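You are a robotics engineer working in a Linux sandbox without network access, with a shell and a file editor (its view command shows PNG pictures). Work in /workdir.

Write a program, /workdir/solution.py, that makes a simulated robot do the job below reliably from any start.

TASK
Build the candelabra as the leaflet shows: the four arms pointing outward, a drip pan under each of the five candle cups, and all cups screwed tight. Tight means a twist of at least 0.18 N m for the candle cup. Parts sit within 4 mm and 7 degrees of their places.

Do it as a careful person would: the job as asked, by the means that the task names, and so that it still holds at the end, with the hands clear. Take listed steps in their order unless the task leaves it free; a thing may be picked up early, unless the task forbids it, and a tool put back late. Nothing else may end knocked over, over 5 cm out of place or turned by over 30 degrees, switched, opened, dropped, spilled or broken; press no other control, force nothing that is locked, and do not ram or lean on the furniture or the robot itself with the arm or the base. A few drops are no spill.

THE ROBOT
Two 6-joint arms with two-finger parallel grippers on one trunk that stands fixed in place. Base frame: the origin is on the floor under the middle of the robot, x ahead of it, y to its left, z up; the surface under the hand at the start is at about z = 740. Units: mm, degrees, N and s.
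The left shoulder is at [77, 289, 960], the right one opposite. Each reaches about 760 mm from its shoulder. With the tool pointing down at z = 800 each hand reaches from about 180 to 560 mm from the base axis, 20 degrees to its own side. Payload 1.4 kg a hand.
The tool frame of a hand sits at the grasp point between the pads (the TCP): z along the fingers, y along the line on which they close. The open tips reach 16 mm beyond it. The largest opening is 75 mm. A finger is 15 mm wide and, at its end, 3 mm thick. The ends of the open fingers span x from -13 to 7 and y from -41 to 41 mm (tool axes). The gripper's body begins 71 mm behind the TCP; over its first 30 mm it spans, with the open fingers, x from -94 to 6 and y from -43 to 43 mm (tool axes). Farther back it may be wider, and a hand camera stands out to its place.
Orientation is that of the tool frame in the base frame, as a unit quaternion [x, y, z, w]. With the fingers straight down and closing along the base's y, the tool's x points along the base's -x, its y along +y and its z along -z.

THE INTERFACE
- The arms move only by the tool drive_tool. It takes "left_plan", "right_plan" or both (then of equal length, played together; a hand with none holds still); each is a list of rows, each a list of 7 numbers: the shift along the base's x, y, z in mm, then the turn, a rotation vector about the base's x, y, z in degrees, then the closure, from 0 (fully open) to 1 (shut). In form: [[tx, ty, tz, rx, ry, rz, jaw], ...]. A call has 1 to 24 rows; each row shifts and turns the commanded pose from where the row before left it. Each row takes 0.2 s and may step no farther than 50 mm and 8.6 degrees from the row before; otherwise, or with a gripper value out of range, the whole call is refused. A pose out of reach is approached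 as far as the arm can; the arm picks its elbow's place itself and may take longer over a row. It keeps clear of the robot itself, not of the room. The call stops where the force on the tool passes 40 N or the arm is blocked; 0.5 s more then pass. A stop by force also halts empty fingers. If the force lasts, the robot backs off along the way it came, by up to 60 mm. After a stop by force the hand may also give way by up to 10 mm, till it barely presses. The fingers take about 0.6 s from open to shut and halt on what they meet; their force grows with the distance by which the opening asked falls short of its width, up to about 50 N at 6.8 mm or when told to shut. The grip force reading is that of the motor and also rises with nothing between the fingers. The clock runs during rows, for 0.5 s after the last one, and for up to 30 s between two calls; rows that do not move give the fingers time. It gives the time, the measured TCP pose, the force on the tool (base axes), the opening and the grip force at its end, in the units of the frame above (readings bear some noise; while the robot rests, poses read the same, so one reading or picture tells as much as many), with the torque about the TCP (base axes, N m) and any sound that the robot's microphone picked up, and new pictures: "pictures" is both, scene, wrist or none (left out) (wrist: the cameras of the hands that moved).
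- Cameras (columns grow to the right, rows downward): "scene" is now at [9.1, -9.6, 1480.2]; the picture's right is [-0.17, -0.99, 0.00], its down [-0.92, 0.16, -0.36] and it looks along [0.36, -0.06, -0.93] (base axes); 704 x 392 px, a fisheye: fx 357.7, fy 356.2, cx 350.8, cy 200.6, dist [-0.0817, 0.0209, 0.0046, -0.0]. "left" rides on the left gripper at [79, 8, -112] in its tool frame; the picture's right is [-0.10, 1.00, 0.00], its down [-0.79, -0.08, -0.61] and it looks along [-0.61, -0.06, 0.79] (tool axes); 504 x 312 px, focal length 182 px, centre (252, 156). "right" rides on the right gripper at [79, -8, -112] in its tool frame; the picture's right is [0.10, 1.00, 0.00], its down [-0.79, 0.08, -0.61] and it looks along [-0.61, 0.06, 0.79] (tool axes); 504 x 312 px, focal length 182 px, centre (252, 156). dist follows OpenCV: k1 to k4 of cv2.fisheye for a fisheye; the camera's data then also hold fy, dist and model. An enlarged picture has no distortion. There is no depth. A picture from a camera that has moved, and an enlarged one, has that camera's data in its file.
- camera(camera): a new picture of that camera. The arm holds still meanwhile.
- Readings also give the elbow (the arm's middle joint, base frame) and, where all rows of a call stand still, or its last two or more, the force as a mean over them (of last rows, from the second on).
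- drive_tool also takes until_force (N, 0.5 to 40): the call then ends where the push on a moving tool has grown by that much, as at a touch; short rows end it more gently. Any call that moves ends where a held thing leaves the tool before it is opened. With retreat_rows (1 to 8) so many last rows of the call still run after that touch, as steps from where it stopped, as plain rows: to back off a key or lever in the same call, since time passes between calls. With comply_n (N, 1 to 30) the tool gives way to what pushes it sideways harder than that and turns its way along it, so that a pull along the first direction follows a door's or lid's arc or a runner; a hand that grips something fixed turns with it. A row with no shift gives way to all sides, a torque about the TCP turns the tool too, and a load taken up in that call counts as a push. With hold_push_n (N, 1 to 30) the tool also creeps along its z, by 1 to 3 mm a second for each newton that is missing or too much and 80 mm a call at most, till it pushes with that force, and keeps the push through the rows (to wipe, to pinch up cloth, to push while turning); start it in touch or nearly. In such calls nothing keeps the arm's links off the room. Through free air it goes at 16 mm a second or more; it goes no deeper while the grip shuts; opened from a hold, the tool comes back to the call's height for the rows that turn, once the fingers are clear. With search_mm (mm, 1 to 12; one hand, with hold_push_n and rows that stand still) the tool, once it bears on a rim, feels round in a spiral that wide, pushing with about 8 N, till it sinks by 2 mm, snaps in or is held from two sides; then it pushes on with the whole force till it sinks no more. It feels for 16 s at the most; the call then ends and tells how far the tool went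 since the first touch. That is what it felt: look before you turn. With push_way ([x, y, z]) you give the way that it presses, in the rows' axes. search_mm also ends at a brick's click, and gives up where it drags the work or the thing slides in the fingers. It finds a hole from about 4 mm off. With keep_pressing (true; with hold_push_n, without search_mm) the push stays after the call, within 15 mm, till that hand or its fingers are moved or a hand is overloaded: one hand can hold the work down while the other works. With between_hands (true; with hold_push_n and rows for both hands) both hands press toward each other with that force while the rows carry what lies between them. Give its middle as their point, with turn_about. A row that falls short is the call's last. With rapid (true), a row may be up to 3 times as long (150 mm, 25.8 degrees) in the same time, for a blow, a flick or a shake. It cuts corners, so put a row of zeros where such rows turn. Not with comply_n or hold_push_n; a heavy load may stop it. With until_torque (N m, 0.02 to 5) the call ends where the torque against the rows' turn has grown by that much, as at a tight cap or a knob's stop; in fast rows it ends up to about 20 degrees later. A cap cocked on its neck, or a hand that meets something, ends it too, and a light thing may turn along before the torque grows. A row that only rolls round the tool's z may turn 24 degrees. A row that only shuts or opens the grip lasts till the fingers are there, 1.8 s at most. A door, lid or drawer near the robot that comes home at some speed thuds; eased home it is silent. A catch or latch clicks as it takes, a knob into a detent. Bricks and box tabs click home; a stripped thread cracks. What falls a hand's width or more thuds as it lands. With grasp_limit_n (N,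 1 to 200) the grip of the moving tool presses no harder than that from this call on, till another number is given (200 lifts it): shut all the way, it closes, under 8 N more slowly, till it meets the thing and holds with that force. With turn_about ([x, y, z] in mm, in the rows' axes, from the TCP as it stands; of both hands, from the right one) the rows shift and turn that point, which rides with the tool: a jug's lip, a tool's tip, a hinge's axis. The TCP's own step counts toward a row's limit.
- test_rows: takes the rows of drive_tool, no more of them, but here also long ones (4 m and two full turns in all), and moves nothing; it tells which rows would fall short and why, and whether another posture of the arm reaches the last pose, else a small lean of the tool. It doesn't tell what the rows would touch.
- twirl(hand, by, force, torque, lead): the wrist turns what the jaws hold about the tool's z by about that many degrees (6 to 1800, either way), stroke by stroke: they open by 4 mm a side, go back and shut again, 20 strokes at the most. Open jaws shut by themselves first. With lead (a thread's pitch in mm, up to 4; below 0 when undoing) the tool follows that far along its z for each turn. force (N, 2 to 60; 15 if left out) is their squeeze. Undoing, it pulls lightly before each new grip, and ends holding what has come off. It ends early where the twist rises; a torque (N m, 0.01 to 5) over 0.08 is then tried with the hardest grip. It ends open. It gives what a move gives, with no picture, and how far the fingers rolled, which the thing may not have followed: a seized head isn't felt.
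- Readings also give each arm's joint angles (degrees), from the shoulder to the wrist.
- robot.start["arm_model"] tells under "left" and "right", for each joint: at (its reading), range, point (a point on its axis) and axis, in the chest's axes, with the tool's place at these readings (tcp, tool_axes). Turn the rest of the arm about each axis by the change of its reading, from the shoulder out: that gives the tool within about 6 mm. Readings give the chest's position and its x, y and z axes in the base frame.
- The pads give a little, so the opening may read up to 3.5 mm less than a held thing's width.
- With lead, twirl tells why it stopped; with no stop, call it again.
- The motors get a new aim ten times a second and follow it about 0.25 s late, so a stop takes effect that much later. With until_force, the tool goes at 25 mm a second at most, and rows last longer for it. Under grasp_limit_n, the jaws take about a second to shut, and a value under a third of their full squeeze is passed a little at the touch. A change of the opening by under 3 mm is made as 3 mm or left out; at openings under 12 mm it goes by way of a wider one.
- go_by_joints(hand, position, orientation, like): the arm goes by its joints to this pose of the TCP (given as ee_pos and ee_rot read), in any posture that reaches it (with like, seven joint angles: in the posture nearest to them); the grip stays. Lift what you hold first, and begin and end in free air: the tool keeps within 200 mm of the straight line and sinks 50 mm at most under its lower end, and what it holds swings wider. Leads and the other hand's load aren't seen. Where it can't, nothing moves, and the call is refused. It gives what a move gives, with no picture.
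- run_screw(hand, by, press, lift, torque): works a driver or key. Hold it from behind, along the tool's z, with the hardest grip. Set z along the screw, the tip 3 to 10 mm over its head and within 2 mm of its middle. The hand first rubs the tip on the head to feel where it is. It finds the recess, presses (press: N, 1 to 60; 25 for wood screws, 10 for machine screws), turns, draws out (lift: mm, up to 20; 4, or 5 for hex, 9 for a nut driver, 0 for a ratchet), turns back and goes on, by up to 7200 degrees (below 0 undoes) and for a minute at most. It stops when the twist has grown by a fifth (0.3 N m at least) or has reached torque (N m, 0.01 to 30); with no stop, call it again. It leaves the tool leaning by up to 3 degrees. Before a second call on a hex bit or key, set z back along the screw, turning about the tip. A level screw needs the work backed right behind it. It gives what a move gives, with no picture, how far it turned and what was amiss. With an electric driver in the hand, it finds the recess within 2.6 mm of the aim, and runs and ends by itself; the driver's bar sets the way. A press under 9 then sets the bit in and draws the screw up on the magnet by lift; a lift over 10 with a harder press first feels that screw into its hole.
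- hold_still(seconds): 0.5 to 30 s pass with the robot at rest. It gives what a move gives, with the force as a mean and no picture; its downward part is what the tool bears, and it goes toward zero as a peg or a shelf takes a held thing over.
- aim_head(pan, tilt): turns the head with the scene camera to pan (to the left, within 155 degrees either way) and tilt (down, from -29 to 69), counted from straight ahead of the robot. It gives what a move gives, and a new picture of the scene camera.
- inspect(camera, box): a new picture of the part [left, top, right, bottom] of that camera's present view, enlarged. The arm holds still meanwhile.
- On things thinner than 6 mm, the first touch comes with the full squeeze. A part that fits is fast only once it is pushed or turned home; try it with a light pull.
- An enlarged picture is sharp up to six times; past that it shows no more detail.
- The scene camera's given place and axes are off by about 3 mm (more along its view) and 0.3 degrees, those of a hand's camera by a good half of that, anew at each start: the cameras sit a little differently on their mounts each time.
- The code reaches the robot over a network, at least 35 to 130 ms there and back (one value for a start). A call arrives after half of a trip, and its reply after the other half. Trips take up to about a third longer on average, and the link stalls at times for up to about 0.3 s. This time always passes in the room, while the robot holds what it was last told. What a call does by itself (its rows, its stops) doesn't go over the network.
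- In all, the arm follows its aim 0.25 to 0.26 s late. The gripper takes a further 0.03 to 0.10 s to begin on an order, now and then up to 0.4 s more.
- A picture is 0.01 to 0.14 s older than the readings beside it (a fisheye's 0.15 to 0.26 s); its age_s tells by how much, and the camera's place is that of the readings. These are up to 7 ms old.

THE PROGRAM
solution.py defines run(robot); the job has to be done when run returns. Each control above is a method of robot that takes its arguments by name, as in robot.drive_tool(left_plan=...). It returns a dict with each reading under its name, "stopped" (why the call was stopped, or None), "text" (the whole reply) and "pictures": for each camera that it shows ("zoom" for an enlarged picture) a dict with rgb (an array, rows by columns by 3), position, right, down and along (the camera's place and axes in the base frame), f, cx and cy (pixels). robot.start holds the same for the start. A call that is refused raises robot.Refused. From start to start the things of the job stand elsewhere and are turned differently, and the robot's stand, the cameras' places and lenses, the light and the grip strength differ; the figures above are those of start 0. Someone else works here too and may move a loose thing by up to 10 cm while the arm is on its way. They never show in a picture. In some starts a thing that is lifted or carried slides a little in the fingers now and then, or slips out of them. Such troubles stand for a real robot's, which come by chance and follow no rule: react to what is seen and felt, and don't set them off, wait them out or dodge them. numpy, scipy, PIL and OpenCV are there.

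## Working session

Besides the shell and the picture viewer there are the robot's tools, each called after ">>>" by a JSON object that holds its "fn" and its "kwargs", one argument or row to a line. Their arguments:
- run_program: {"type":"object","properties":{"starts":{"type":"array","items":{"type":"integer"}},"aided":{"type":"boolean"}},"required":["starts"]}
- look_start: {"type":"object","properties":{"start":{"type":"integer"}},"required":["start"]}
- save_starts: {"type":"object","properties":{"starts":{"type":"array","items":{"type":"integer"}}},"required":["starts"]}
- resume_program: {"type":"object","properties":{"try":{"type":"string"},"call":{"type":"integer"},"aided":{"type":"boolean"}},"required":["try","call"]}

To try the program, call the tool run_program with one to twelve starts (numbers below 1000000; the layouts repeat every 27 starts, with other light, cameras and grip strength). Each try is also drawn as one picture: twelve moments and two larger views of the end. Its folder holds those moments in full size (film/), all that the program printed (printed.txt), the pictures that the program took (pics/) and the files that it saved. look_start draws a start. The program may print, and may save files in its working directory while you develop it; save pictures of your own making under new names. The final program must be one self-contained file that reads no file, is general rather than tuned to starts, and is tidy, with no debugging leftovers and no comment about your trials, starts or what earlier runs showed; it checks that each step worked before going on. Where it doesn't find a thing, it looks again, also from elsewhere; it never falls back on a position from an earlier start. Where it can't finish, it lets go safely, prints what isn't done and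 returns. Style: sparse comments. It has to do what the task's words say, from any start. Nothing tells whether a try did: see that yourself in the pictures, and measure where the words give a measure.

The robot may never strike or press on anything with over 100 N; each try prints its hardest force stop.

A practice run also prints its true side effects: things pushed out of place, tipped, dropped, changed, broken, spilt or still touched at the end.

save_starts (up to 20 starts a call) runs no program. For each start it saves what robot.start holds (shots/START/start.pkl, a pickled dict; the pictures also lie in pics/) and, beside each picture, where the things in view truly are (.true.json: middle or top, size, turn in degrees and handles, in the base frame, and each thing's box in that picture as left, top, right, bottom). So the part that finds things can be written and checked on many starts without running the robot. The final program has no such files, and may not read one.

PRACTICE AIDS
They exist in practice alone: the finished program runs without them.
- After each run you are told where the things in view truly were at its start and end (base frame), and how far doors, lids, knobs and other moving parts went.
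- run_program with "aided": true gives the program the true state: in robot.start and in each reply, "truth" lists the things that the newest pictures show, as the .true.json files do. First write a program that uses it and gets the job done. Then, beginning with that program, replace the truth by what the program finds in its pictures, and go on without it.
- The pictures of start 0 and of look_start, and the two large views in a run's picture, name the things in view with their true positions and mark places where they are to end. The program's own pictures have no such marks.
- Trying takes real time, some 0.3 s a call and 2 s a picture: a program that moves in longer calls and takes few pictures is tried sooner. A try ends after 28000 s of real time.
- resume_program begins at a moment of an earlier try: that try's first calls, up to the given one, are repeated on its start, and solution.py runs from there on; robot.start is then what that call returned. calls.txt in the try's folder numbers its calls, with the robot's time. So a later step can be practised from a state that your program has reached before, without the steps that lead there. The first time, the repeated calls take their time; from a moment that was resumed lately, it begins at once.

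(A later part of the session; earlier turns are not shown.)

View /tmp/a.png

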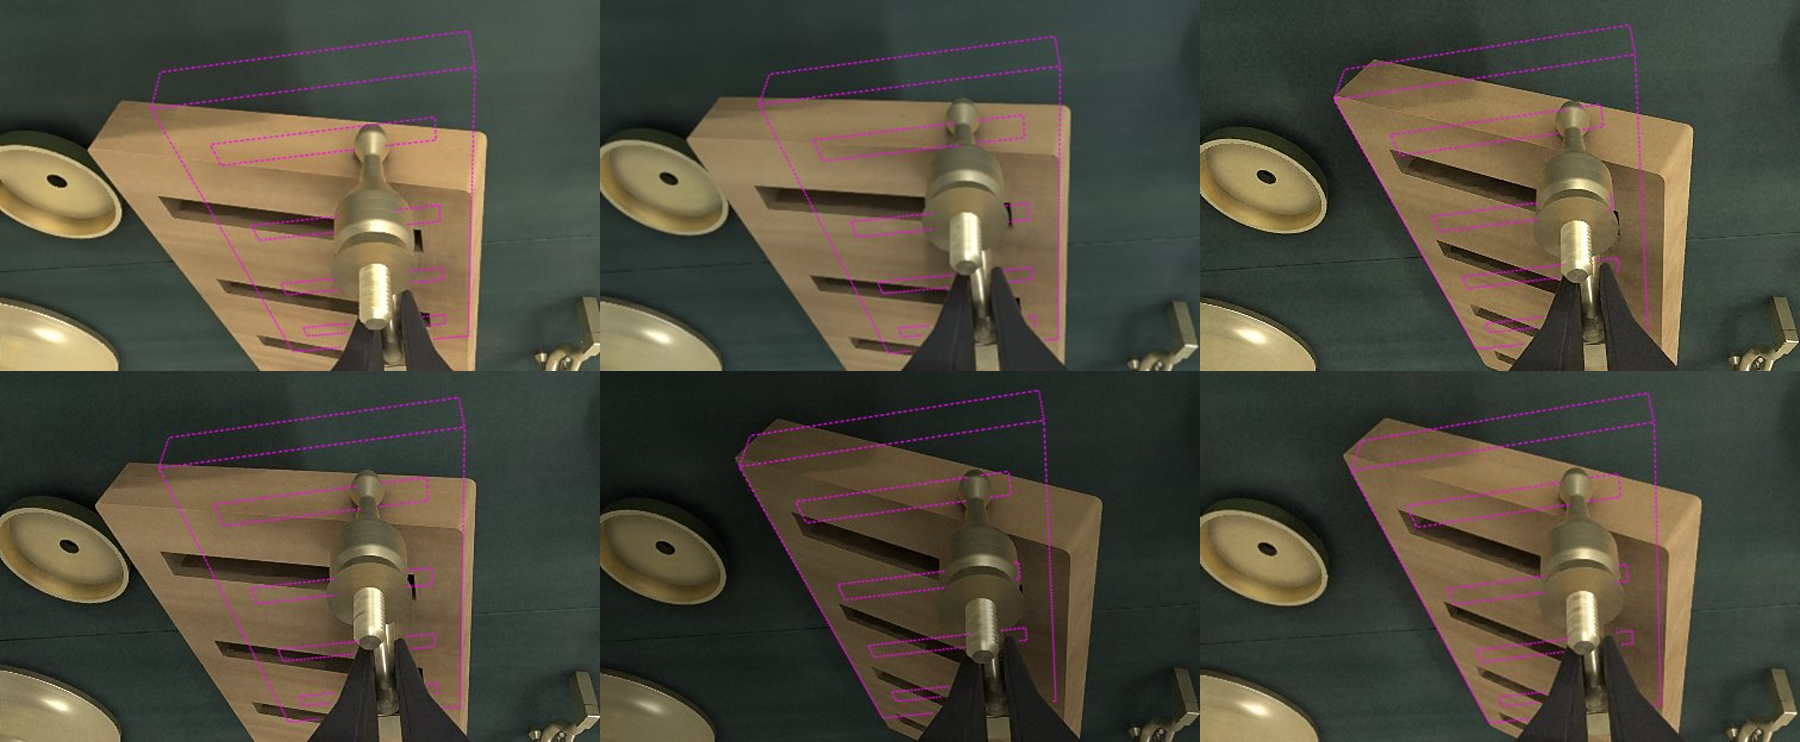

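```bash
cd /workdir/dev; ls -la; cat mk.sh; wc -l head.py kin.py shapes.py vision.py parts.py world.py hand.py finder.py plans.py bench.py job.py
```

```text
total 460
drwxr-xr-x 11 agent agent  4096 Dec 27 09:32 .
drwxr-xr-x  7 agent agent  4096 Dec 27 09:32 ..
-rw-r--r--  1 agent agent   368 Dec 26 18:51 F.npy
-rw-r--r--  1 agent agent  2733 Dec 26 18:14 an1.py
-rw-r--r--  1 agent agent   744 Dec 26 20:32 an10.py
-rw-r--r--  1 agent agent  1263 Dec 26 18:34 an2.py
-rw-r--r--  1 agent agent  1109 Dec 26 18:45 an3.py
-rw-r--r--  1 agent agent  6097 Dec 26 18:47 an4.py
-rw-r--r--  1 agent agent  1341 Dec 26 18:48 an5.py
-rw-r--r--  1 agent agent  2804 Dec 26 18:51 an6.py
-rw-r--r--  1 agent agent  1058 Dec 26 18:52 an7.py
-rw-r--r--  1 agent agent  2257 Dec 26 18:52 an8.py
-rw-r--r--  1 agent agent  1092 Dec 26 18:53 an9.py
-rw-r--r--  1 agent agent  3315 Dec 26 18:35 base.py
-rw-r--r--  1 agent agent 23374 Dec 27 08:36 bench.py
-rw-r--r--  1 agent agent   395 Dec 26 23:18 d7.py
-rw-r--r--  1 agent agent   623 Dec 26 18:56 dbg.py
-rw-r--r--  1 agent agent  1951 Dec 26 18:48 dims.json
-rw-r--r--  1 agent agent  2003 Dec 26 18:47 dims0.py
-rw-r--r--  1 agent agent  1951 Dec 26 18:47 dims_new.json
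-rw-r--r--  1 agent agent  5313 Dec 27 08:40 dj.py
-rw-r--r--  1 agent agent  1099 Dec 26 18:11 e1.py
-rw-r--r--  1 agent agent  1705 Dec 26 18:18 e2.py
-rw-r--r--  1 agent agent  1601 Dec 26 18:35 e3.py
-rw-r--r--  1 agent agent  9983 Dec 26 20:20 finder.py
-rw-r--r--  1 agent agent   755 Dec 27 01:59 h1.py
-rw-r--r--  1 agent agent   357 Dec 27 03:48 h2.py
-rw-r--r--  1 agent agent 12169 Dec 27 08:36 hand.py
-rw-r--r--  1 agent agent   331 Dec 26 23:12 head.py
-rw-r--r--  1 agent agent  1194 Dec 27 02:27 inj.py
-rw-r--r--  1 agent agent   564 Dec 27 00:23 ins.py
-rw-r--r--  1 agent agent 29969 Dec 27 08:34 job.py
-rw-r--r--  1 agent agent  4981 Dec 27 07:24 kin.py
-rw-r--r--  1 agent agent   921 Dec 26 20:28 lay.py
-rw-r--r--  1 agent agent   440 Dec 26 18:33 ld.py
-rw-r--r--  1 agent agent   804 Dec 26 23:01 lg.py
-rwxr-xr-x  1 agent agent   268 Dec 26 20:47 mk.sh
-rw-r--r--  1 agent agent  5254 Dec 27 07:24 mock.py
-rw-r--r--  1 agent agent  2688 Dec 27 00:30 mock2.py
-rw-r--r--  1 agent agent   348 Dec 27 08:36 mock3.py
drwxr-xr-x  2 agent agent  4096 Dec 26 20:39 old
drwxr-xr-x  2 agent agent  4096 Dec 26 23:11 old16
drwxr-xr-x  2 agent agent  4096 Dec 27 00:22 old19
drwxr-xr-x  2 agent agent  4096 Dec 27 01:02 old20
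drwxr-xr-x  2 agent agent  4096 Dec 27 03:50 old21
drwxr-xr-x  2 agent agent  4096 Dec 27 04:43 old22
drwxr-xr-x  2 agent agent  4096 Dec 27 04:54 old23
drwxr-xr-x  2 agent agent  4096 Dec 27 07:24 old26
drwxr-xr-x  2 agent agent  4096 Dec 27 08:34 old27
-rw-r--r--  1 agent agent  2942 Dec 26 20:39 parts.py
-rw-r--r--  1 agent agent  7691 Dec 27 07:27 plans.py
-rw-r--r--  1 agent agent  1065 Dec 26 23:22 pv.py
-rw-r--r--  1 agent agent  2171 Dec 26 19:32 rec.py
-rw-r--r--  1 agent agent   752 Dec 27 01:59 rp.py
-rwxr-xr-x  1 agent agent   137 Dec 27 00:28 sh.sh
-rw-r--r--  1 agent agent  4953 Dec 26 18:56 shapes.py
-rw-r--r--  1 agent agent 65892 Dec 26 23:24 sight.pkl
-rw-r--r--  1 agent agent  1206 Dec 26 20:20 t.py
-rw-r--r--  1 agent agent   611 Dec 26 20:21 t2.py
-rw-r--r--  1 agent agent   535 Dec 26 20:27 t3.py
-rw-r--r--  1 agent agent   540 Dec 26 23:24 t4.py
-rw-r--r--  1 agent agent  1273 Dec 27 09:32 t_rack.py
-rw-r--r--  1 agent agent   321 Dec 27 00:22 tr.py
-rw-r--r--  1 agent agent  8594 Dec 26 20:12 vision.py
-rw-r--r--  1 agent agent  6319 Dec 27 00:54 world.py
-rw-r--r--  1 agent agent  4675 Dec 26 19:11 x1.py
-rw-r--r--  1 agent agent   831 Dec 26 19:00 x2.py
-rw-r--r--  1 agent agent   690 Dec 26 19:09 x3.py
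-rw-r--r--  1 agent agent  1696 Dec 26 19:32 x4.py
-rw-r--r--  1 agent agent  1590 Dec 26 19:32 x5.py
-rw-r--r--  1 agent agent  2359 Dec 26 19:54 x6.py
-rw-r--r--  1 agent agent   880 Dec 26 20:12 x7.py
-rw-r--r--  1 agent agent   816 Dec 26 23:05 x8.py
#!/bin/bash
cd /workdir/dev; cat head.py kin.py shapes.py > ../solution.py; printf '\n\n' >> ../solution.py; cat vision.py parts.py world.py hand.py finder.py plans.py bench.py job.py "$@" >> ../solution.py; python3 -m py_compile ../solution.py; rm -rf ../__pycache__
    12 head.py
   121 kin.py
   101 shapes.py
   174 vision.py
    44 parts.py
   143 world.py
   264 hand.py
   181 finder.py
   157 plans.py
   429 bench.py
   579 job.py
  2205 total
```

```bash
cd /workdir/dev; cat plans.py
```

```text
X, Y = np.eye(3)[:2]
# Where the pads take a part: x and z on it, how far the tips go past that, its width, the line they close on, and a cost.
GRIPS = {
    "foot": [(0, 112, 13, 5.6, Y, 0), (0, 135, 13, 5.6, Y, 3), (0, 160, 13, 5.6, Y, 8)],
    "stem": [(0, 18, 10, 30.4, Y, 0), (0, 22.5, 10, 45, UP, 4)], "bead": [(0, 11, 7, 35, Y, 0)],
    "hub": [(0, 15, 10, 46.3, Y, 0)], "neck": [(0, 16.5, 7, 22.2, Y, 0)],
    "pan": [(0, 12, 7.5, 48, Y, 0)], "cup": [(0, 25, 12, 29, Y, 0), (0, 16.5, 12, 33, UP, 8)],
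    "arm": [(32, 15, 9, 7.2, Y, 0.5), (26, 18, 11, 7.2, Y, 0), (39, 14, 8, 7.2, Y, 1.5), (21, 23, 12, 7.2, Y, 0),
            (0, 17, 8, 8, X, 9), (44, 14, 8, 7.2, UP, 8), *((STUD, 33, 8, 16, rz(turn)[1], 8) for turn in range(0, 180, 30))],
}
LEANS = {"foot": 38, "stem": 40, "bead": 32, "hub": 22, "arm": 22, "neck": 20, "pan": 15, "cup": 12}
TURNS = np.arange(0, 360, 10)
SPINS = np.array([pose(rz(turn), 0) for turn in TURNS])
ROD, CUP_REST = 180.0, 3.9

# A goal's ways are rows of poses that a part passes through, each beginning with its last.
Goal = namedtuple("Goal", "ways costs")
Choice = namedtuple("Choice", "cost index opening")
Plan = namedtuple("Plan", "cost hand tool width opening index", defaults=[None] * 5)


def aligned(t, axis):
    """The pose turned the least so that its z lies along the axis."""
    c = np.cross(t[:3, 2], axis)
    size = np.linalg.norm(c) + 1e-9
    return pose(rot(c / size * np.arctan2(size, t[:3, 2] @ axis)) @ t[:3, :3], t[:3, 3])


def swung(t, about, deg):
    return about @ pose(rz(deg), 0) @ inv(about) @ t


def standoff(t, height=62):
    return moved(t, height * (UP - 0.6 * t[..., :3, 2] * [1, 1, 0]))


def approach(tools):
    return np.stack([standoff(tools, height) for height in (0, 20, 40, 62)], -3)


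def levelled(shape, r):
    """A part resting at the origin, upright if it nearly is so."""
    t = aligned(pose(r, 0), UP) if r[2, 2] > 0.9 else pose(r, 0)
    return moved(t, -np.r_[apply(t, shape.middle)[:2], apply(t, shape.p)[:, 2].min()])


def grasp_pose(contact, past, across, lean):
    """The tool pose that closes along across, with the contact mid-pad and the tips that far below it."""
    c, s = np.cos(np.radians(lean)), np.sin(np.radians(lean))
    depth = (past - c - 4 * abs(s)) / (c + 0.35 * s)
    x = np.cross(UP, across) / np.linalg.norm(across[:2])
    r = np.array([x, across, np.cross(x, across)]).T @ ry(-lean)
    return pose(r, contact - r @ [1 - 0.35 * depth, 0, 15 - depth]) if depth > 2.5 else None


def grasps(thing):
    """Ways to take a thing, cheapest first: a cost, tool poses alike but for a turn about its axis, and a width."""
    t, cloud, found = thing.pose, thing.cloud, []
    standing = abs(t[2, 2]) > 0.8
    spins = t @ SPINS @ inv(t) if standing and thing.shape.round else np.eye(4)[None]
    for x, z, past, width, line, cost in GRIPS[thing.kind]:
        contact, lines = apply(t, np.array([x, 0, z])), [t[:3, :3] @ line]
        if thing.shape.round and not standing and line is Y:
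            level = np.cross(t[:3, 2], UP) / np.linalg.norm(t[:2, 2])
            lines = [rot(t[:3, 2] * np.radians(roll)) @ level for roll in (0, -11, 11, -22, 22)]
        for across in (line for line in lines if abs(line[2]) < 0.6):
            deepest = (contact[2] - TABLE - 1.8 - abs(across[2]) * (width / 2 + 8)) / np.linalg.norm(across[:2])
            depths = (past, 6.4, 4.5) if standing else {min(depth, deepest) for depth in (past, 6.4)}
            for side, lean, depth in itertools.product((1, -1)[:1 + (len(spins) == 1)], range(-15 if standing else -40, 56, 5), depths):
                tool = grasp_pose(contact, depth, side * across, lean)
                if tool is not None and hand_gap(tool, cloud, width, width) > -1.2:
                    awkward = abs(lean - LEANS[thing.kind]) / 6 if standing else abs(lean) / 20 + 10 * abs(across[2])
                    found.append((cost + awkward + np.interp(depth, [4.5, 6.4, past], [7, 3, 0]), spins @ tool, width))
    return sorted(found, key=lambda g: g[0])


def clearance(hand, at, points, narrow, wide, most=8):
    """How far the hand would be from the points and the table; only its tips may come close to that."""
    heights = hand_corners(at, wide)[:, 2] - TABLE
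    tips, body = heights[:64].min(), heights[64:].min()
    return min(hand.gap(at, points, narrow, wide, most), 3 * tips - 1, tips + 4, body - 6)


def effort(hand, ways, spare=1.0):
    """How awkward the ways, each a row of tool poses, are for the joints; ways that failed count as such."""
    q = hand.joints_for(ways)
    room = hand.chain.room(q).min(1)
    stretch = np.maximum(SWAYING + 10 - q[:, 0, 2], 0) + np.maximum(SWAYING - q[..., 2].min(1), 0)
    costs = 0.6 * np.maximum(14 - room, 0) + stretch / 4 + np.abs(q[:, 0, 5]) / 40
    for t in hand.spurned:
        near = np.linalg.norm(ways[:, 0, :2, 3] - t[:2, 3], axis=1) < 50
        costs += 4 * (near & ((ways[:, 0, :3, :3] * t[:3, :3]).sum((1, 2)) > 2.9))
    return np.where(room > 4 * spare, costs, np.inf)


def cheapest(hand, ways, costs, points, width, loaded, bound=np.inf, spare=1.0):
    """The way that best leaves room for the joints and the hand, and the opening for it."""
    best = Choice(bound, None, None)
    if np.min(costs) >= bound:
        return best
    costs = costs + effort(hand, ways, spare)
    for i in np.argsort(costs):
        if costs[i] >= best.cost:
            break
        for slack in (16, 10):
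            gap = slack / 2
            for at in ways[i]:
                if gap > 1.5 * spare:
                    gap = min(gap, clearance(hand, at, points, width + slack * (not loaded), width + slack))
            if gap > 1.5 * spare and costs[i] + 48 / gap - 6 < best.cost:
                best = Choice(costs[i] + 48 / gap - 6, i, width + slack)
            if gap >= 5:
                break
    return best


class Seat:
    """A part's place on another one; it begins to go on at the height entry."""

    def __init__(self, kind, parent, place, entry):
        self.kind, self.parent, self.place, self.entry = kind, parent, place, entry
        self.rest, self.thing, self.done = CUP_REST * (kind == "cup"), None, False

    @property
    def pose(self):
        return self.parent.pose @ self.place

    @property
    def mouth(self):
        return apply(self.pose, self.entry * UP)

    def take(self, thing, height):
        """Takes a thing to sit on the seat, that much above its place."""
        local = raised(self.place, height)
        if thing.shape.round:
            local[:3, :3] = aligned(inv(self.parent.pose) @ thing.pose, UP)[:3, :3]
        thing.sit(self.parent, local)
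        thing.built, self.thing = True, thing

    def offset(self, thing):
        """How far the thing is beside and above the seat, and its tilt."""
        t = inv(self.pose) @ thing.pose
        return np.linalg.norm(t[:2, 3]), t[2, 3], np.degrees(np.arccos(min(t[2, 2], 1)))

    def goal(self):
        ways, costs = [], []
        for turn in [0] if self.kind == "arm" else TURNS:
            t = self.pose @ pose(rz(turn), 0)
            # A part on the rod may slide the last of its way; a cup gets its first turn.
            for drop in np.arange(0, np.clip(self.entry - 30, 1, 65), 8):
                ways.append([raised(t, h) for h in np.linspace(drop, self.entry + 30, 4)]
                            + [raised(swung(t, t, deg), h) for deg, h in ((-25, 0), (-50, 0), (-50, 36)) if self.kind == "cup"])
                # The hub's sockets lie best on the diagonals.
                costs.append(drop / 8 + (self.kind == "hub") * abs(bearing(t[:3, 0]) % 90 - 45) / 6)
        return Goal(np.array(ways), np.array(costs))
```

```bash
cd /workdir/dev; cat bench.py
```

```text
AREA = np.array([(x, y, TABLE) for x in (180, 470, 800) for y in (-760, 0, 760)])
PLATFORM = np.mgrid[110:161:50, -415:416:18, 865:894:28].reshape(3, -1).T.astype(float)
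RACK_RISE = 7.0
HEIGHTS = TABLE + np.array([0, 90, 130, 180, 230, 270, 310, 350])
# Where an idle hand may watch from: bearing, distance and height from the site, and how far it points past it.
POSTS = [(100, 260, 245, 27), (70, 260, 245, 35), (105, 310, 295, 27), (70, 310, 295, 40), (125, 310, 295, 15)]
Route = namedtuple("Route", "lack readings poses gaps", defaults=[None] * 3)


class Failed(Exception):
    pass


def placed(things):
    return [(t.shape, t.pose) for t in things]


def over_rack(rack, points):
    return (np.abs(apply(inv(rack), points)[..., :2]) < [51, 81]).all(-1)


def walls(table):
    """Points over the table's far edge, and over its side edges up to the robot."""
    corners = cv2.boxPoints(cv2.minAreaRect(table[:, :2].astype(np.float32)))
    corners[np.argsort(corners[:, 0])[:2], 0] = 100
    edges = sorted(zip(corners, np.roll(corners, 1, 0)), key=lambda e: e[0][0] + e[1][0])[1:]
    return np.array([(*p, z) for a, b in edges for p in np.linspace(a, b, 36) for z in np.arange(TABLE, TABLE + 330, 35)])


class Space:
    """Tells how far a hand and its load would be from the points and the table."""

    def __init__(self, hand, points):
        self.load = apply(hand.held.local, hand.held.shape.cloud) if hand.held else None
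        if hand.held and hand.droop:
            self.load = np.vstack([self.load, self.load + hand.droop * UP])
        self.hand, self.points, self.tree = hand, points, cKDTree(points)

    def gap(self, at, narrow, wide, most=26):
        least = clearance(self.hand, at, self.points, narrow, wide, most)
        if self.load is None:
            return least
        load = apply(at, self.load)
        return min(least, load[:, 2].min() - TABLE, self.tree.query(load, distance_upper_bound=most)[0].min())


class Bench:
    """The robot and what it knows of the table."""

    def __init__(self, robot):
        self.robot, self.belief, self.things = robot, Belief(), []
        self.hands = [Hand(robot, self.belief, side) for side in ("left", "right")]
        self.head = Body(self.belief, None, camera_pose(robot.start["pictures"]["scene"]), spread(0, 0))
        self.scene = Camera(robot, self.belief, "scene", self.head, np.eye(4), spread([2.5, 2.5, 4], 0.3))
        self.table, self.leaflet, self.fixtures, self.site = None, None, PLATFORM, np.array([345, 0, TABLE])
        self.foot = None

    def other(self, hand):
        return self.hands[hand is self.hands[0]]

    def loose(self, *kinds):
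        return [t for t in self.things if not t.parent and t.kind in (kinds or GRIPS)]

    def rack_under(self, points):
        return next((rack for rack in self.loose("rack") if over_rack(rack.pose, points).any()), None)

    def inside(self, p):
        """How far a point is within the table's edge."""
        return cv2.pointPolygonTest(self.table[:, :2].astype(np.float32), (float(p[0]), float(p[1])), True)

    def blind(self, points, view):
        return np.any([h.covers(points, view.at[:3, 3], h.camera is view.camera) for h in self.hands], 0)

    def picture(self, camera, points, margin):
        view = camera.view(points, margin)
        view.blind = self.blind
        return view

    def relative(self, body, other, pivot):
        h = body.twist(pivot) - other.twist(pivot)
        return h, h @ self.belief.cov @ h.T

    def match(self, view, body, group, others=(), prior=None, least=0.5):
        """Lays a body's shapes over a picture; a good fit corrects it and the camera."""
        view.at, pivot = view.camera.pose, body.centre
        h, cov = self.relative(body, view.camera, pivot)
        prior = 1.5 * cov + spread(0.4, 0.4) if prior is None else prior
        fit = locate([view], group, pivot, prior, others)
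        fit.good = fit.quality > least and fit.support > 4 and fit.x @ np.linalg.solve(prior, fit.x) < 30
        if fit.good:
            sharp = np.linalg.inv(fit.cov)
            info = sharp - np.linalg.inv(prior)
            # Errors of the shape and of the edges do not average out, least of all in depth.
            trust = 1 / (1 + np.trace(info[:3, :3]) * (0.1 ** 2 + (0.3 / view.scale(pivot)) ** 2) / 2)
            depth = np.r_[pivot - view.at[:3, 3], 0, 0, 0] * 0.2 / max(shape.radius for shape, _ in group)
            damp = trust * np.linalg.inv(np.eye(6) + trust * info @ np.outer(depth, depth))
            self.belief.update(h, damp @ info, damp @ sharp @ fit.x)
        return fit

    def see(self, view, thing, prior=None, least=0.5):
        return self.match(view, thing, placed([thing]), placed(t for t in self.things if t is not thing), prior, least).good

    def work(self):
        return [t for t in self.things if t.built]

    def see_work(self, view):
        work = self.work()
        return self.match(view, self.foot, placed(work), placed(t for t in self.things if t not in work)).good

    def shake(self):
        """Allows for the work having been jogged."""
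        self.foot.loosen(spread([0.6, 0.6, 0], [0, 0, 1.5]))
        for arm in (t for t in self.work() if t.kind == "arm"):
            arm.sit(arm.parent, arm.local)

    def find_work(self, view):
        """Finds anew how the work is turned."""
        if any(t.kind == "arm" for t in self.work()):
            doubt, start = spread([4, 4, 0.5], [0.2, 0.2, 4]), self.foot.local
            turns = [pose(rz(turn), 0) for turn in range(-30, 31, 6)]
            groups = [[(shape, start @ turn @ inv(start) @ t) for shape, t in placed(self.work())] for turn in turns]
            fits = [locate([view], group, self.foot.centre, doubt, (), 1) for group in groups]
            fit, turn = max(zip(fits, turns), key=lambda pair: pair[0].quality)
            if fit.quality > 0.45:
                self.foot.put(None, aligned(fit.move @ start @ turn, UP), doubt)
                self.see_work(view)

    def look(self, camera, thing, margin=10):
        return self.see(self.picture(camera, thing.cloud, margin), thing)

    def better_pose(self, view, thing, tries):
        """Of the tries, each a pose and a doubt, one that fits the picture clearly better than the first."""
        shape, others = thing.shape, placed(t for t in self.things if t is not thing)
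        view.at = view.camera.pose
        fits = [locate([view], [(shape, t)], apply(t, shape.middle), doubt, others, 1) for t, doubt in tries]
        ranks = np.array([fit.quality * min(1, fit.support / 15) for fit in fits])
        best = np.argmax(ranks)
        return (fits[best].move @ tries[best][0], tries[best][1]) if ranks[best] > max(0.55, ranks[0] + 0.04) else None

    def rematch(self, view, thing):
        """Tries the other ways in which a loose thing may rest about its place."""
        by_rack = any(np.linalg.norm(rack.cloud - thing.centre, axis=1).min() < 35 for rack in self.loose("rack"))
        tries = [(pose(rz(turn), [*thing.centre[:2], z]) @ rest, doubt + spread([4, 4, 1], 0)) for kind, rest, doubt, turns in USUAL + ODD
                 if kind == thing.kind for turn in turns for z in (TABLE, TABLE + 18)[:1 + by_rack]]
        if better := self.better_pose(view, thing, [(thing.pose, PROPPED), *tries]):
            thing.put(None, *better)

    def calibrate(self, hand):
        """Finds how the hand's camera sits from its view of the fingers."""
        group = [(finger(s), hand.pose @ pose(np.eye(3), [0, s * hand.width / 2, 0])) for s in (1, -1)]
        view = hand.camera.view(np.vstack([apply(t, shape.cloud) for shape, t in group]), 2)
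        self.match(view, hand, group, least=0.4)

    def furnish(self, table, leaflet):
        self.table, self.leaflet, self.fixtures = table, leaflet, np.vstack([PLATFORM, leaflet, walls(table)])
        for hand in self.hands:
            hand.chain.wall = max(400, (hand.sign * table[:, 1]).max())

    def take_stock(self, view):
        """Checks the known things against a large picture, and adds or moves them to fit it."""
        finder = Finder(view)
        if self.table is None:
            self.furnish(*finder.furniture())
        finder.prepare(self.table, self.leaflet)
        self.find_work(view)
        unseen = [t for t in self.things if not t.parent and not self.see(view, t)]
        gone = [t for t in unseen if finder.gone(t.shape, t.pose)]
        found = finder.search([(t.kind, t.pose) for t in self.things if t not in unseen])
        racks = [s.pose for s in found if s.kind == "rack"] + [t.pose for t in self.loose("rack")]
        for kind, t, doubt, _ in sorted(found, key=lambda s: -s.rank):
            if kind == "arm" and (share := max((over_rack(r, apply(t, SHAPES[kind].cloud)).mean() for r in racks), default=0)):
                ray, doubt = view.at[:3, 3] - t[:3, 3], PROPPED
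                if share > 0.3 and t[2, 2] > 0.9:
                    t = moved(t, ray / ray[2] * max(0, TABLE + RACK_RISE - t[2, 3]))
            vague = doubt + spread([30, 30, 0], 0)
            alike = [u for u in unseen if u.kind == kind]
            if sum(u.kind == kind for u in self.things) < COUNTS[kind] and not any(np.linalg.norm(u.pose[:3, 3] - t[:3, 3]) < 30 for u in alike):
                thing = Thing(self.belief, kind, t, vague)
                self.things.append(thing)
            elif alike:
                thing = min(alike, key=lambda u: np.linalg.norm(u.pose[:3, 3] - t[:3, 3]) - 100 * (u in gone))
                unseen.remove(thing)
                thing.put(None, pose(thing.pose[:3, :3], t[:3, 3]) if thing.built else t, vague)
            else:
                continue
            if not self.see(view, thing, doubt, 0.35):
                thing.put(None, thing.local, doubt)
        self.things = [t for t in self.things if t.built or t not in unseen or t not in gone]

    def survey(self):
        for hand in sorted(self.hands, key=lambda h: np.linalg.norm(h.pose[:2, 3] - self.site[:2])):
            self.retire(hand, hand.home)
        self.head.local = camera_pose(self.robot.aim_head(pan=0, tilt=60)["pictures"]["scene"])
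        self.take_stock(self.scene.panorama(AREA, 4))

    def retire(self, hand, post):
        if gap_between(hand.pose, post)[0] > 20:
            other = self.other(hand)
            points = np.vstack([self.obstacles(), other.bulk(other.pose)])
            self.run_along(hand, self.route(hand, post, points, OPEN), OPEN)

    def park(self, hand, busy=(), focus=None):
        """Sends an idle hand to a post clear of the other hand's poses, with a view of the focus past the first of them."""
        def merit(post):
            score = 0.15 * (gap_between(hand.pose, post)[0] < 20) - np.linalg.norm(post[:3, 3] - self.site) / 700
            if focus is None:
                return score
            eye, back = (post @ hand.camera.local)[:3, 3], inv(busy[0])
            hidden = np.any([crossed(hand_planes(20, 45), apply(back, focus), apply(back, eye), 3),
                             *(t.hides(focus, eye) for t in self.work())], 0)
            sideways = abs(busy[0][:3, 1] @ (focus[0] - eye)) / np.linalg.norm(focus[0] - eye)
            return score + (1 - hidden.mean()) * (1 + sideways)

        clear, other = [], self.other(hand)
        for turn, away, height, past in POSTS:
            post = pose(tool_rot(hand.sign * (turn + past - 180), 47), self.site + rz(hand.sign * turn) @ [away, 0, height])
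            if hand.chain.room(hand.joints_for(post)) > 5 and hand.gap(post, self.fixtures) > 5:
                points = hand.bulk(post)
                clear += [post] * all(other.gap(at, points) > 5 for at in [other.pose, *busy])
        self.retire(hand, max(clear, key=merit, default=hand.home))

    def obstacles(self, skip=None):
        return np.vstack([self.fixtures, *(t.cloud for t in self.things if t is not skip)])

    def low_courses(self, hand, goal):
        """Joints to pass so that a load stays low, and rises only beside the site and well within the table's edge."""
        start, bend = hand.pose, min(SWAYING + 3, hand.joints_for(goal)[2])
        spots = [self.site + radius * way for radius in (135, 175, 215) for way in SPINS[::2, :3, 0]]
        spots.sort(key=lambda p: np.hypot(*(p - start[:3, 3])[:2]) + 2 * np.hypot(*(p - goal[:3, 3])[:2]) - 4 * min(self.inside(p), 240))
        low = start[2, 3] + 20
        for spot, top in itertools.product(spots, goal[2, 3] + np.array([4, 30, 65])):
            column = hand.joints_for(np.array([pose(goal[:3, :3], [*spot[:2], z]) for z in np.linspace(low, top, 4)]))
            if hand.chain.room(column).min() > 3 and column[:, 2].min() > bend:
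                yield [*hand.lifted(start, low), *column, *hand.lifted(goal, top)[::-1]]

    def courses(self, hand, goal):
        """Joints to pass on the way to the goal, the lowest ways first."""
        ends = hand.pose, goal
        if hand.held and goal[2, 3] > hand.pose[2, 3] + 60:
            yield from itertools.islice(self.low_courses(hand, goal), 30)
        outward = [rz(bearing(t[:3, 3] - self.site - 30 * t[:3, 2]))[:, 0] for t in ends]
        for (inward, aside), height in itertools.product([(0, 0), (0.12, 0), (0, 45), (0.25, 0)], HEIGHTS):
            up, down = (hand.lifted(t, height, inward, aside * out) for t, out in zip(ends, outward))
            yield [*up, *down[::-1]]

    def route(self, hand, goal, points, opening):
        """The lowest clear way to the goal, or else the one that lacks the least room."""
        if not hand.reaches(goal):
            raise Failed("a pose was out of reach")
        end = hand.chain.solve(hand.reading_for(goal))
        start, space, best = hand.pose, Space(hand, points), Route(np.inf)
        widths = sorted([hand.width, opening or hand.width])
        first, last = space.gap(start, hand.width, hand.width), space.gap(goal, *widths)
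        for course in self.courses(hand, goal):
            stops = [hand.q, *course, end]
            way = [q for a, b in zip(stops, stops[1:])
                   for q in np.linspace(a, b, int(np.linalg.norm((b - a) / [4.5, 4.5, 5, 8, 8, 8])) + 2)[1:]]
            readings, poses, gaps, lack = [hand.chain.forward(q)[0] for q in way], [], [first], 0
            for i, (q, reading) in enumerate(zip(way, readings)):
                at = shifted(hand.error_basis(q) @ hand.error, reading[:3, 3]) @ reading
                wanted = min(25, first - 3 + 0.15 * gap_between(at, start)[0], last - 3 + 0.15 * gap_between(at, goal)[0])
                poses.append(at)
                gaps.append(space.gap(at, *(widths if i >= len(way) // 3 else [hand.width] * 2)))
                lack = max(lack, wanted - gaps[-1])
                if lack >= best.lack:
                    break
            best = min(best, Route(lack, readings, poses, np.array(gaps)), key=lambda route: route.lack)
            if lack <= 2:
                break
        return best

    def run_along(self, hand, route, opening):
        """Follows a route, the slower the less room there is."""
        pace = np.interp(ndimage.minimum_filter1d(route.gaps, 4)[1:], [8, 25], [0.2, 1])
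        if hand.follow(route.readings, 45 * pace, 8.4 * pace, opening):
            raise Failed("a move was stopped")

    def travel(self, hand, goal, opening=None, onward=()):
        """Goes to the goal, with the other hand clear of the way and of the poses that follow."""
        hand.goal = goal
        route = self.route(hand, goal, self.obstacles(hand.held), opening)
        if route.lack > 10 and route.gaps.min() < 5:
            raise Failed("no way was clear")
        self.park(self.other(hand), [*route.poses, *onward])
        self.run_along(hand, route, opening)
        if not hand.settle(goal, 3, 1.5):
            raise Failed("a hand did not get to its place")

    def plan(self, thing, goals):
        """For each goal the cheapest grasp that serves both here and there."""
        best, families, others = [Plan(np.inf)] * len(goals), grasps(thing), self.obstacles(thing)
        every = np.vstack([others, thing.cloud])
        every = every[np.linalg.norm(every - thing.centre, axis=1) < 420]
        # An arm that stands across a slot jams in it unless it is lifted near its peg.
        if (rack := self.rack_under(thing.pose[:3, 3])) and abs(rack.pose[:3, 0] @ thing.pose[:3, 0]) < 0.9:
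            families = [(cost + 15 * (width > 10), tools, width) for cost, tools, width in families]
        for hand in sorted(self.hands, key=lambda h: -h.sign * thing.centre[1]):
            for cost, tools, width in families:
                start = cheapest(hand, approach(tools), cost, every, width, False, max(plan.cost for plan in best))
                for k, goal in enumerate(goals if start.opening else ()):
                    end = cheapest(hand, goal.ways @ inv(thing.pose) @ tools[0], start.cost + goal.costs, others, width, True, best[k].cost)
                    if end.opening:
                        best[k] = Plan(end.cost, hand, tools[start.index], width, start.opening, end.index)
        return best

    def ending(self, hand, goal):
        """The best way to the goal for what the hand holds: the thing's last pose, and the opening to let go with."""
        end = cheapest(hand, goal.ways @ inv(hand.held.local), goal.costs, self.obstacles(hand.held), hand.grasped, True, spare=0.1)
        if not end.opening:
            raise Failed(f"the {hand.held.kind} was badly held")
        return goal.ways[end.index, 0], end.opening

    def jog(self, thing, doubt):
        """Allows for a thing having moved; a held one stays midway between the pads."""
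        thing.loosen(doubt)
        for hand in (h for h in self.hands if h.held is thing):
            pinch, across = apply(thing.pose, hand.pinch), np.r_[hand.pose[:3, 1], 0, 0, 0]
            info = np.outer(across, across) / 0.15 ** 2
            self.belief.update(self.relative(thing, hand, pinch)[0], info, info[:, :3] @ (hand.pose[:3, 3] - pinch))

    def holds(self, hand):
        """Finds anew how the thing sits in the fingers; if it is not seen there, it may hang lower."""
        thing, hand.droop = hand.held, 0
        for camera in (hand.camera, self.other(hand).camera, self.scene) if hand.gripping else ():
            view = self.picture(camera, thing.cloud, 12)
            self.jog(thing, spread(0.7, 1.5))
            if self.see(view, thing, least=0.7):
                return True
            pinch, across = apply(thing.pose, hand.pinch), hand.pose[:3, 1]
            slides = [shifted(np.r_[0, 0, 0, np.radians(turn) * across], pinch) @ thing.pose for turn in range(-32, 33, 8)]
            if better := self.better_pose(view, thing, [(thing.pose, spread(1, 1.5)), *((t, spread(3, 4)) for t in slides)]):
                thing.put(hand, inv(hand.pose) @ better[0], spread(2, 3))
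            if self.see(view, thing):
                return True
        hand.droop = thing.shape.radius
        return False

    def check_hold(self, hand):
        if not self.holds(hand):
            raise Failed(f"the {hand.held.kind} slipped")

    def sight_loose(self, hand, thing):
        """Finds a thing and its neighbours from above it."""
        view = self.picture(hand.camera, thing.cloud, 35)
        if thing.pose[2, 2] < 0.9 or not self.see(view, thing):
            thing.loosen(spread([6, 6, 0], [0, 0, 8]))
            if not thing.built:
                self.rematch(view, thing)
            if not self.see(view, thing):
                raise Failed(f"the {thing.kind} was not in its place")
        for near in self.things:
            if near is not thing and not near.parent and np.linalg.norm(near.centre - thing.centre) < 50 + near.shape.radius:
                self.see(view, near)

    def take(self, thing, plan):
        """Shuts the fingers on a thing, guided by the hand's camera."""
        hand, then = plan.hand, thing.pose

        def grasp():
            now = thing.pose
            if thing.shape.round:
                now = aligned(pose(then[:3, :3], now[:3, 3]), now[:3, 2])
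            tool = now @ inv(then) @ plan.tool
            if gap_between(tool, plan.tool)[1] > 25 or np.isinf(effort(hand, tool[None, None], 0)):
                raise Failed(f"the {thing.kind} was turned")
            if hand_gap(tool, self.obstacles(thing), plan.opening, plan.opening) < -0.5:
                raise Failed(f"something was too near the {thing.kind}")
            return tool

        self.travel(hand, standoff(plan.tool), plan.opening, [plan.tool])
        self.sight_loose(hand, thing)
        stopped = hand.move(standoff(grasp(), 45), standoff(grasp(), 18))
        if not self.look(hand.camera, thing, 12):
            self.sight_loose(hand, thing)
        if stopped or hand.move(standoff(grasp(), 14), grasp(), mm=6) or not hand.settle(grasp(), 1.2, 1):
            raise Failed(f"the hand met something by the {thing.kind}")
        local, hand.found = inv(hand.pose) @ thing.pose, thing.pose[:3, :3]
        hand.pinch = apply(inv(thing.pose) @ grasp(), 8 * UP)
        hand.grip(0, grasp_limit_n=200)
        if not -4.5 < hand.width - plan.width < 3:
            hand.grip(plan.opening)
            raise Failed(f"the fingers missed the {thing.kind}")
        thing.put(hand, local, spread([1.2, 1, 1.2], [1.5, 3, 1.5]))
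        hand.held, hand.grasped = thing, plan.width

    def pick(self, thing, plan):
        self.take(thing, plan)
        hand, tool, place = plan.hand, plan.hand.pose, thing.pose
        if rack := self.rack_under(thing.cloud):
            hand.move(raised(tool, 24), standoff(tool), mm=5)
            rack.loosen(spread([3, 3, 0], [0, 0, 3]))
            if not any(self.look(camera, rack) for camera in (hand.camera, self.scene)):
                hand.move(raised(tool, 24), mm=5, until_force=12)
                hand.tare()
                hand.lower(tool)
                thing.put(None, place, PROPPED)
                self.release(hand, plan.opening, 50)
                raise Failed(f"the {thing.kind} stuck in the rack")
        else:
            hand.move(raised(tool, 14), standoff(tool))
        self.check_hold(hand)

    def release(self, hand, opening, rise):
        hand.held = None
        hand.grip(opening)
        hand.move(raised(hand.pose, rise), mm=16)

    def stand(self, hand, opening):
        """Lets go of a thing that rests on the table, and checks that it stays."""
        thing = hand.held
        local = moved(levelled(thing.shape, thing.pose[:3, :3]), [*thing.centre[:2], TABLE])
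        thing.put(None, local, ON_TABLE if local[2, 2] > 0.9 else LYING)
        self.release(hand, opening, 50)
        if not self.look(hand.camera, thing, 20):
            raise Failed(f"the {thing.kind} did not stay where it was put")

    def put_down(self, hand, goal):
        """Sets the held thing on the table by touch."""
        spot, opening = self.ending(hand, goal)
        self.travel(hand, raised(spot, 55) @ inv(hand.held.local))
        if self.holds(hand) and gap_between(hand.held.pose, spot)[1] < 20:
            hand.settle(raised(spot, 50) @ inv(hand.held.local), 1.5, 0.5)
        hand.tare()
        hand.lower(raised(hand.pose, TABLE - 6 - hand.held.cloud[:, 2].min()))
        if not hand.gripping:
            raise Failed(f"the {hand.held.kind} slipped")
        self.stand(hand, opening)
```

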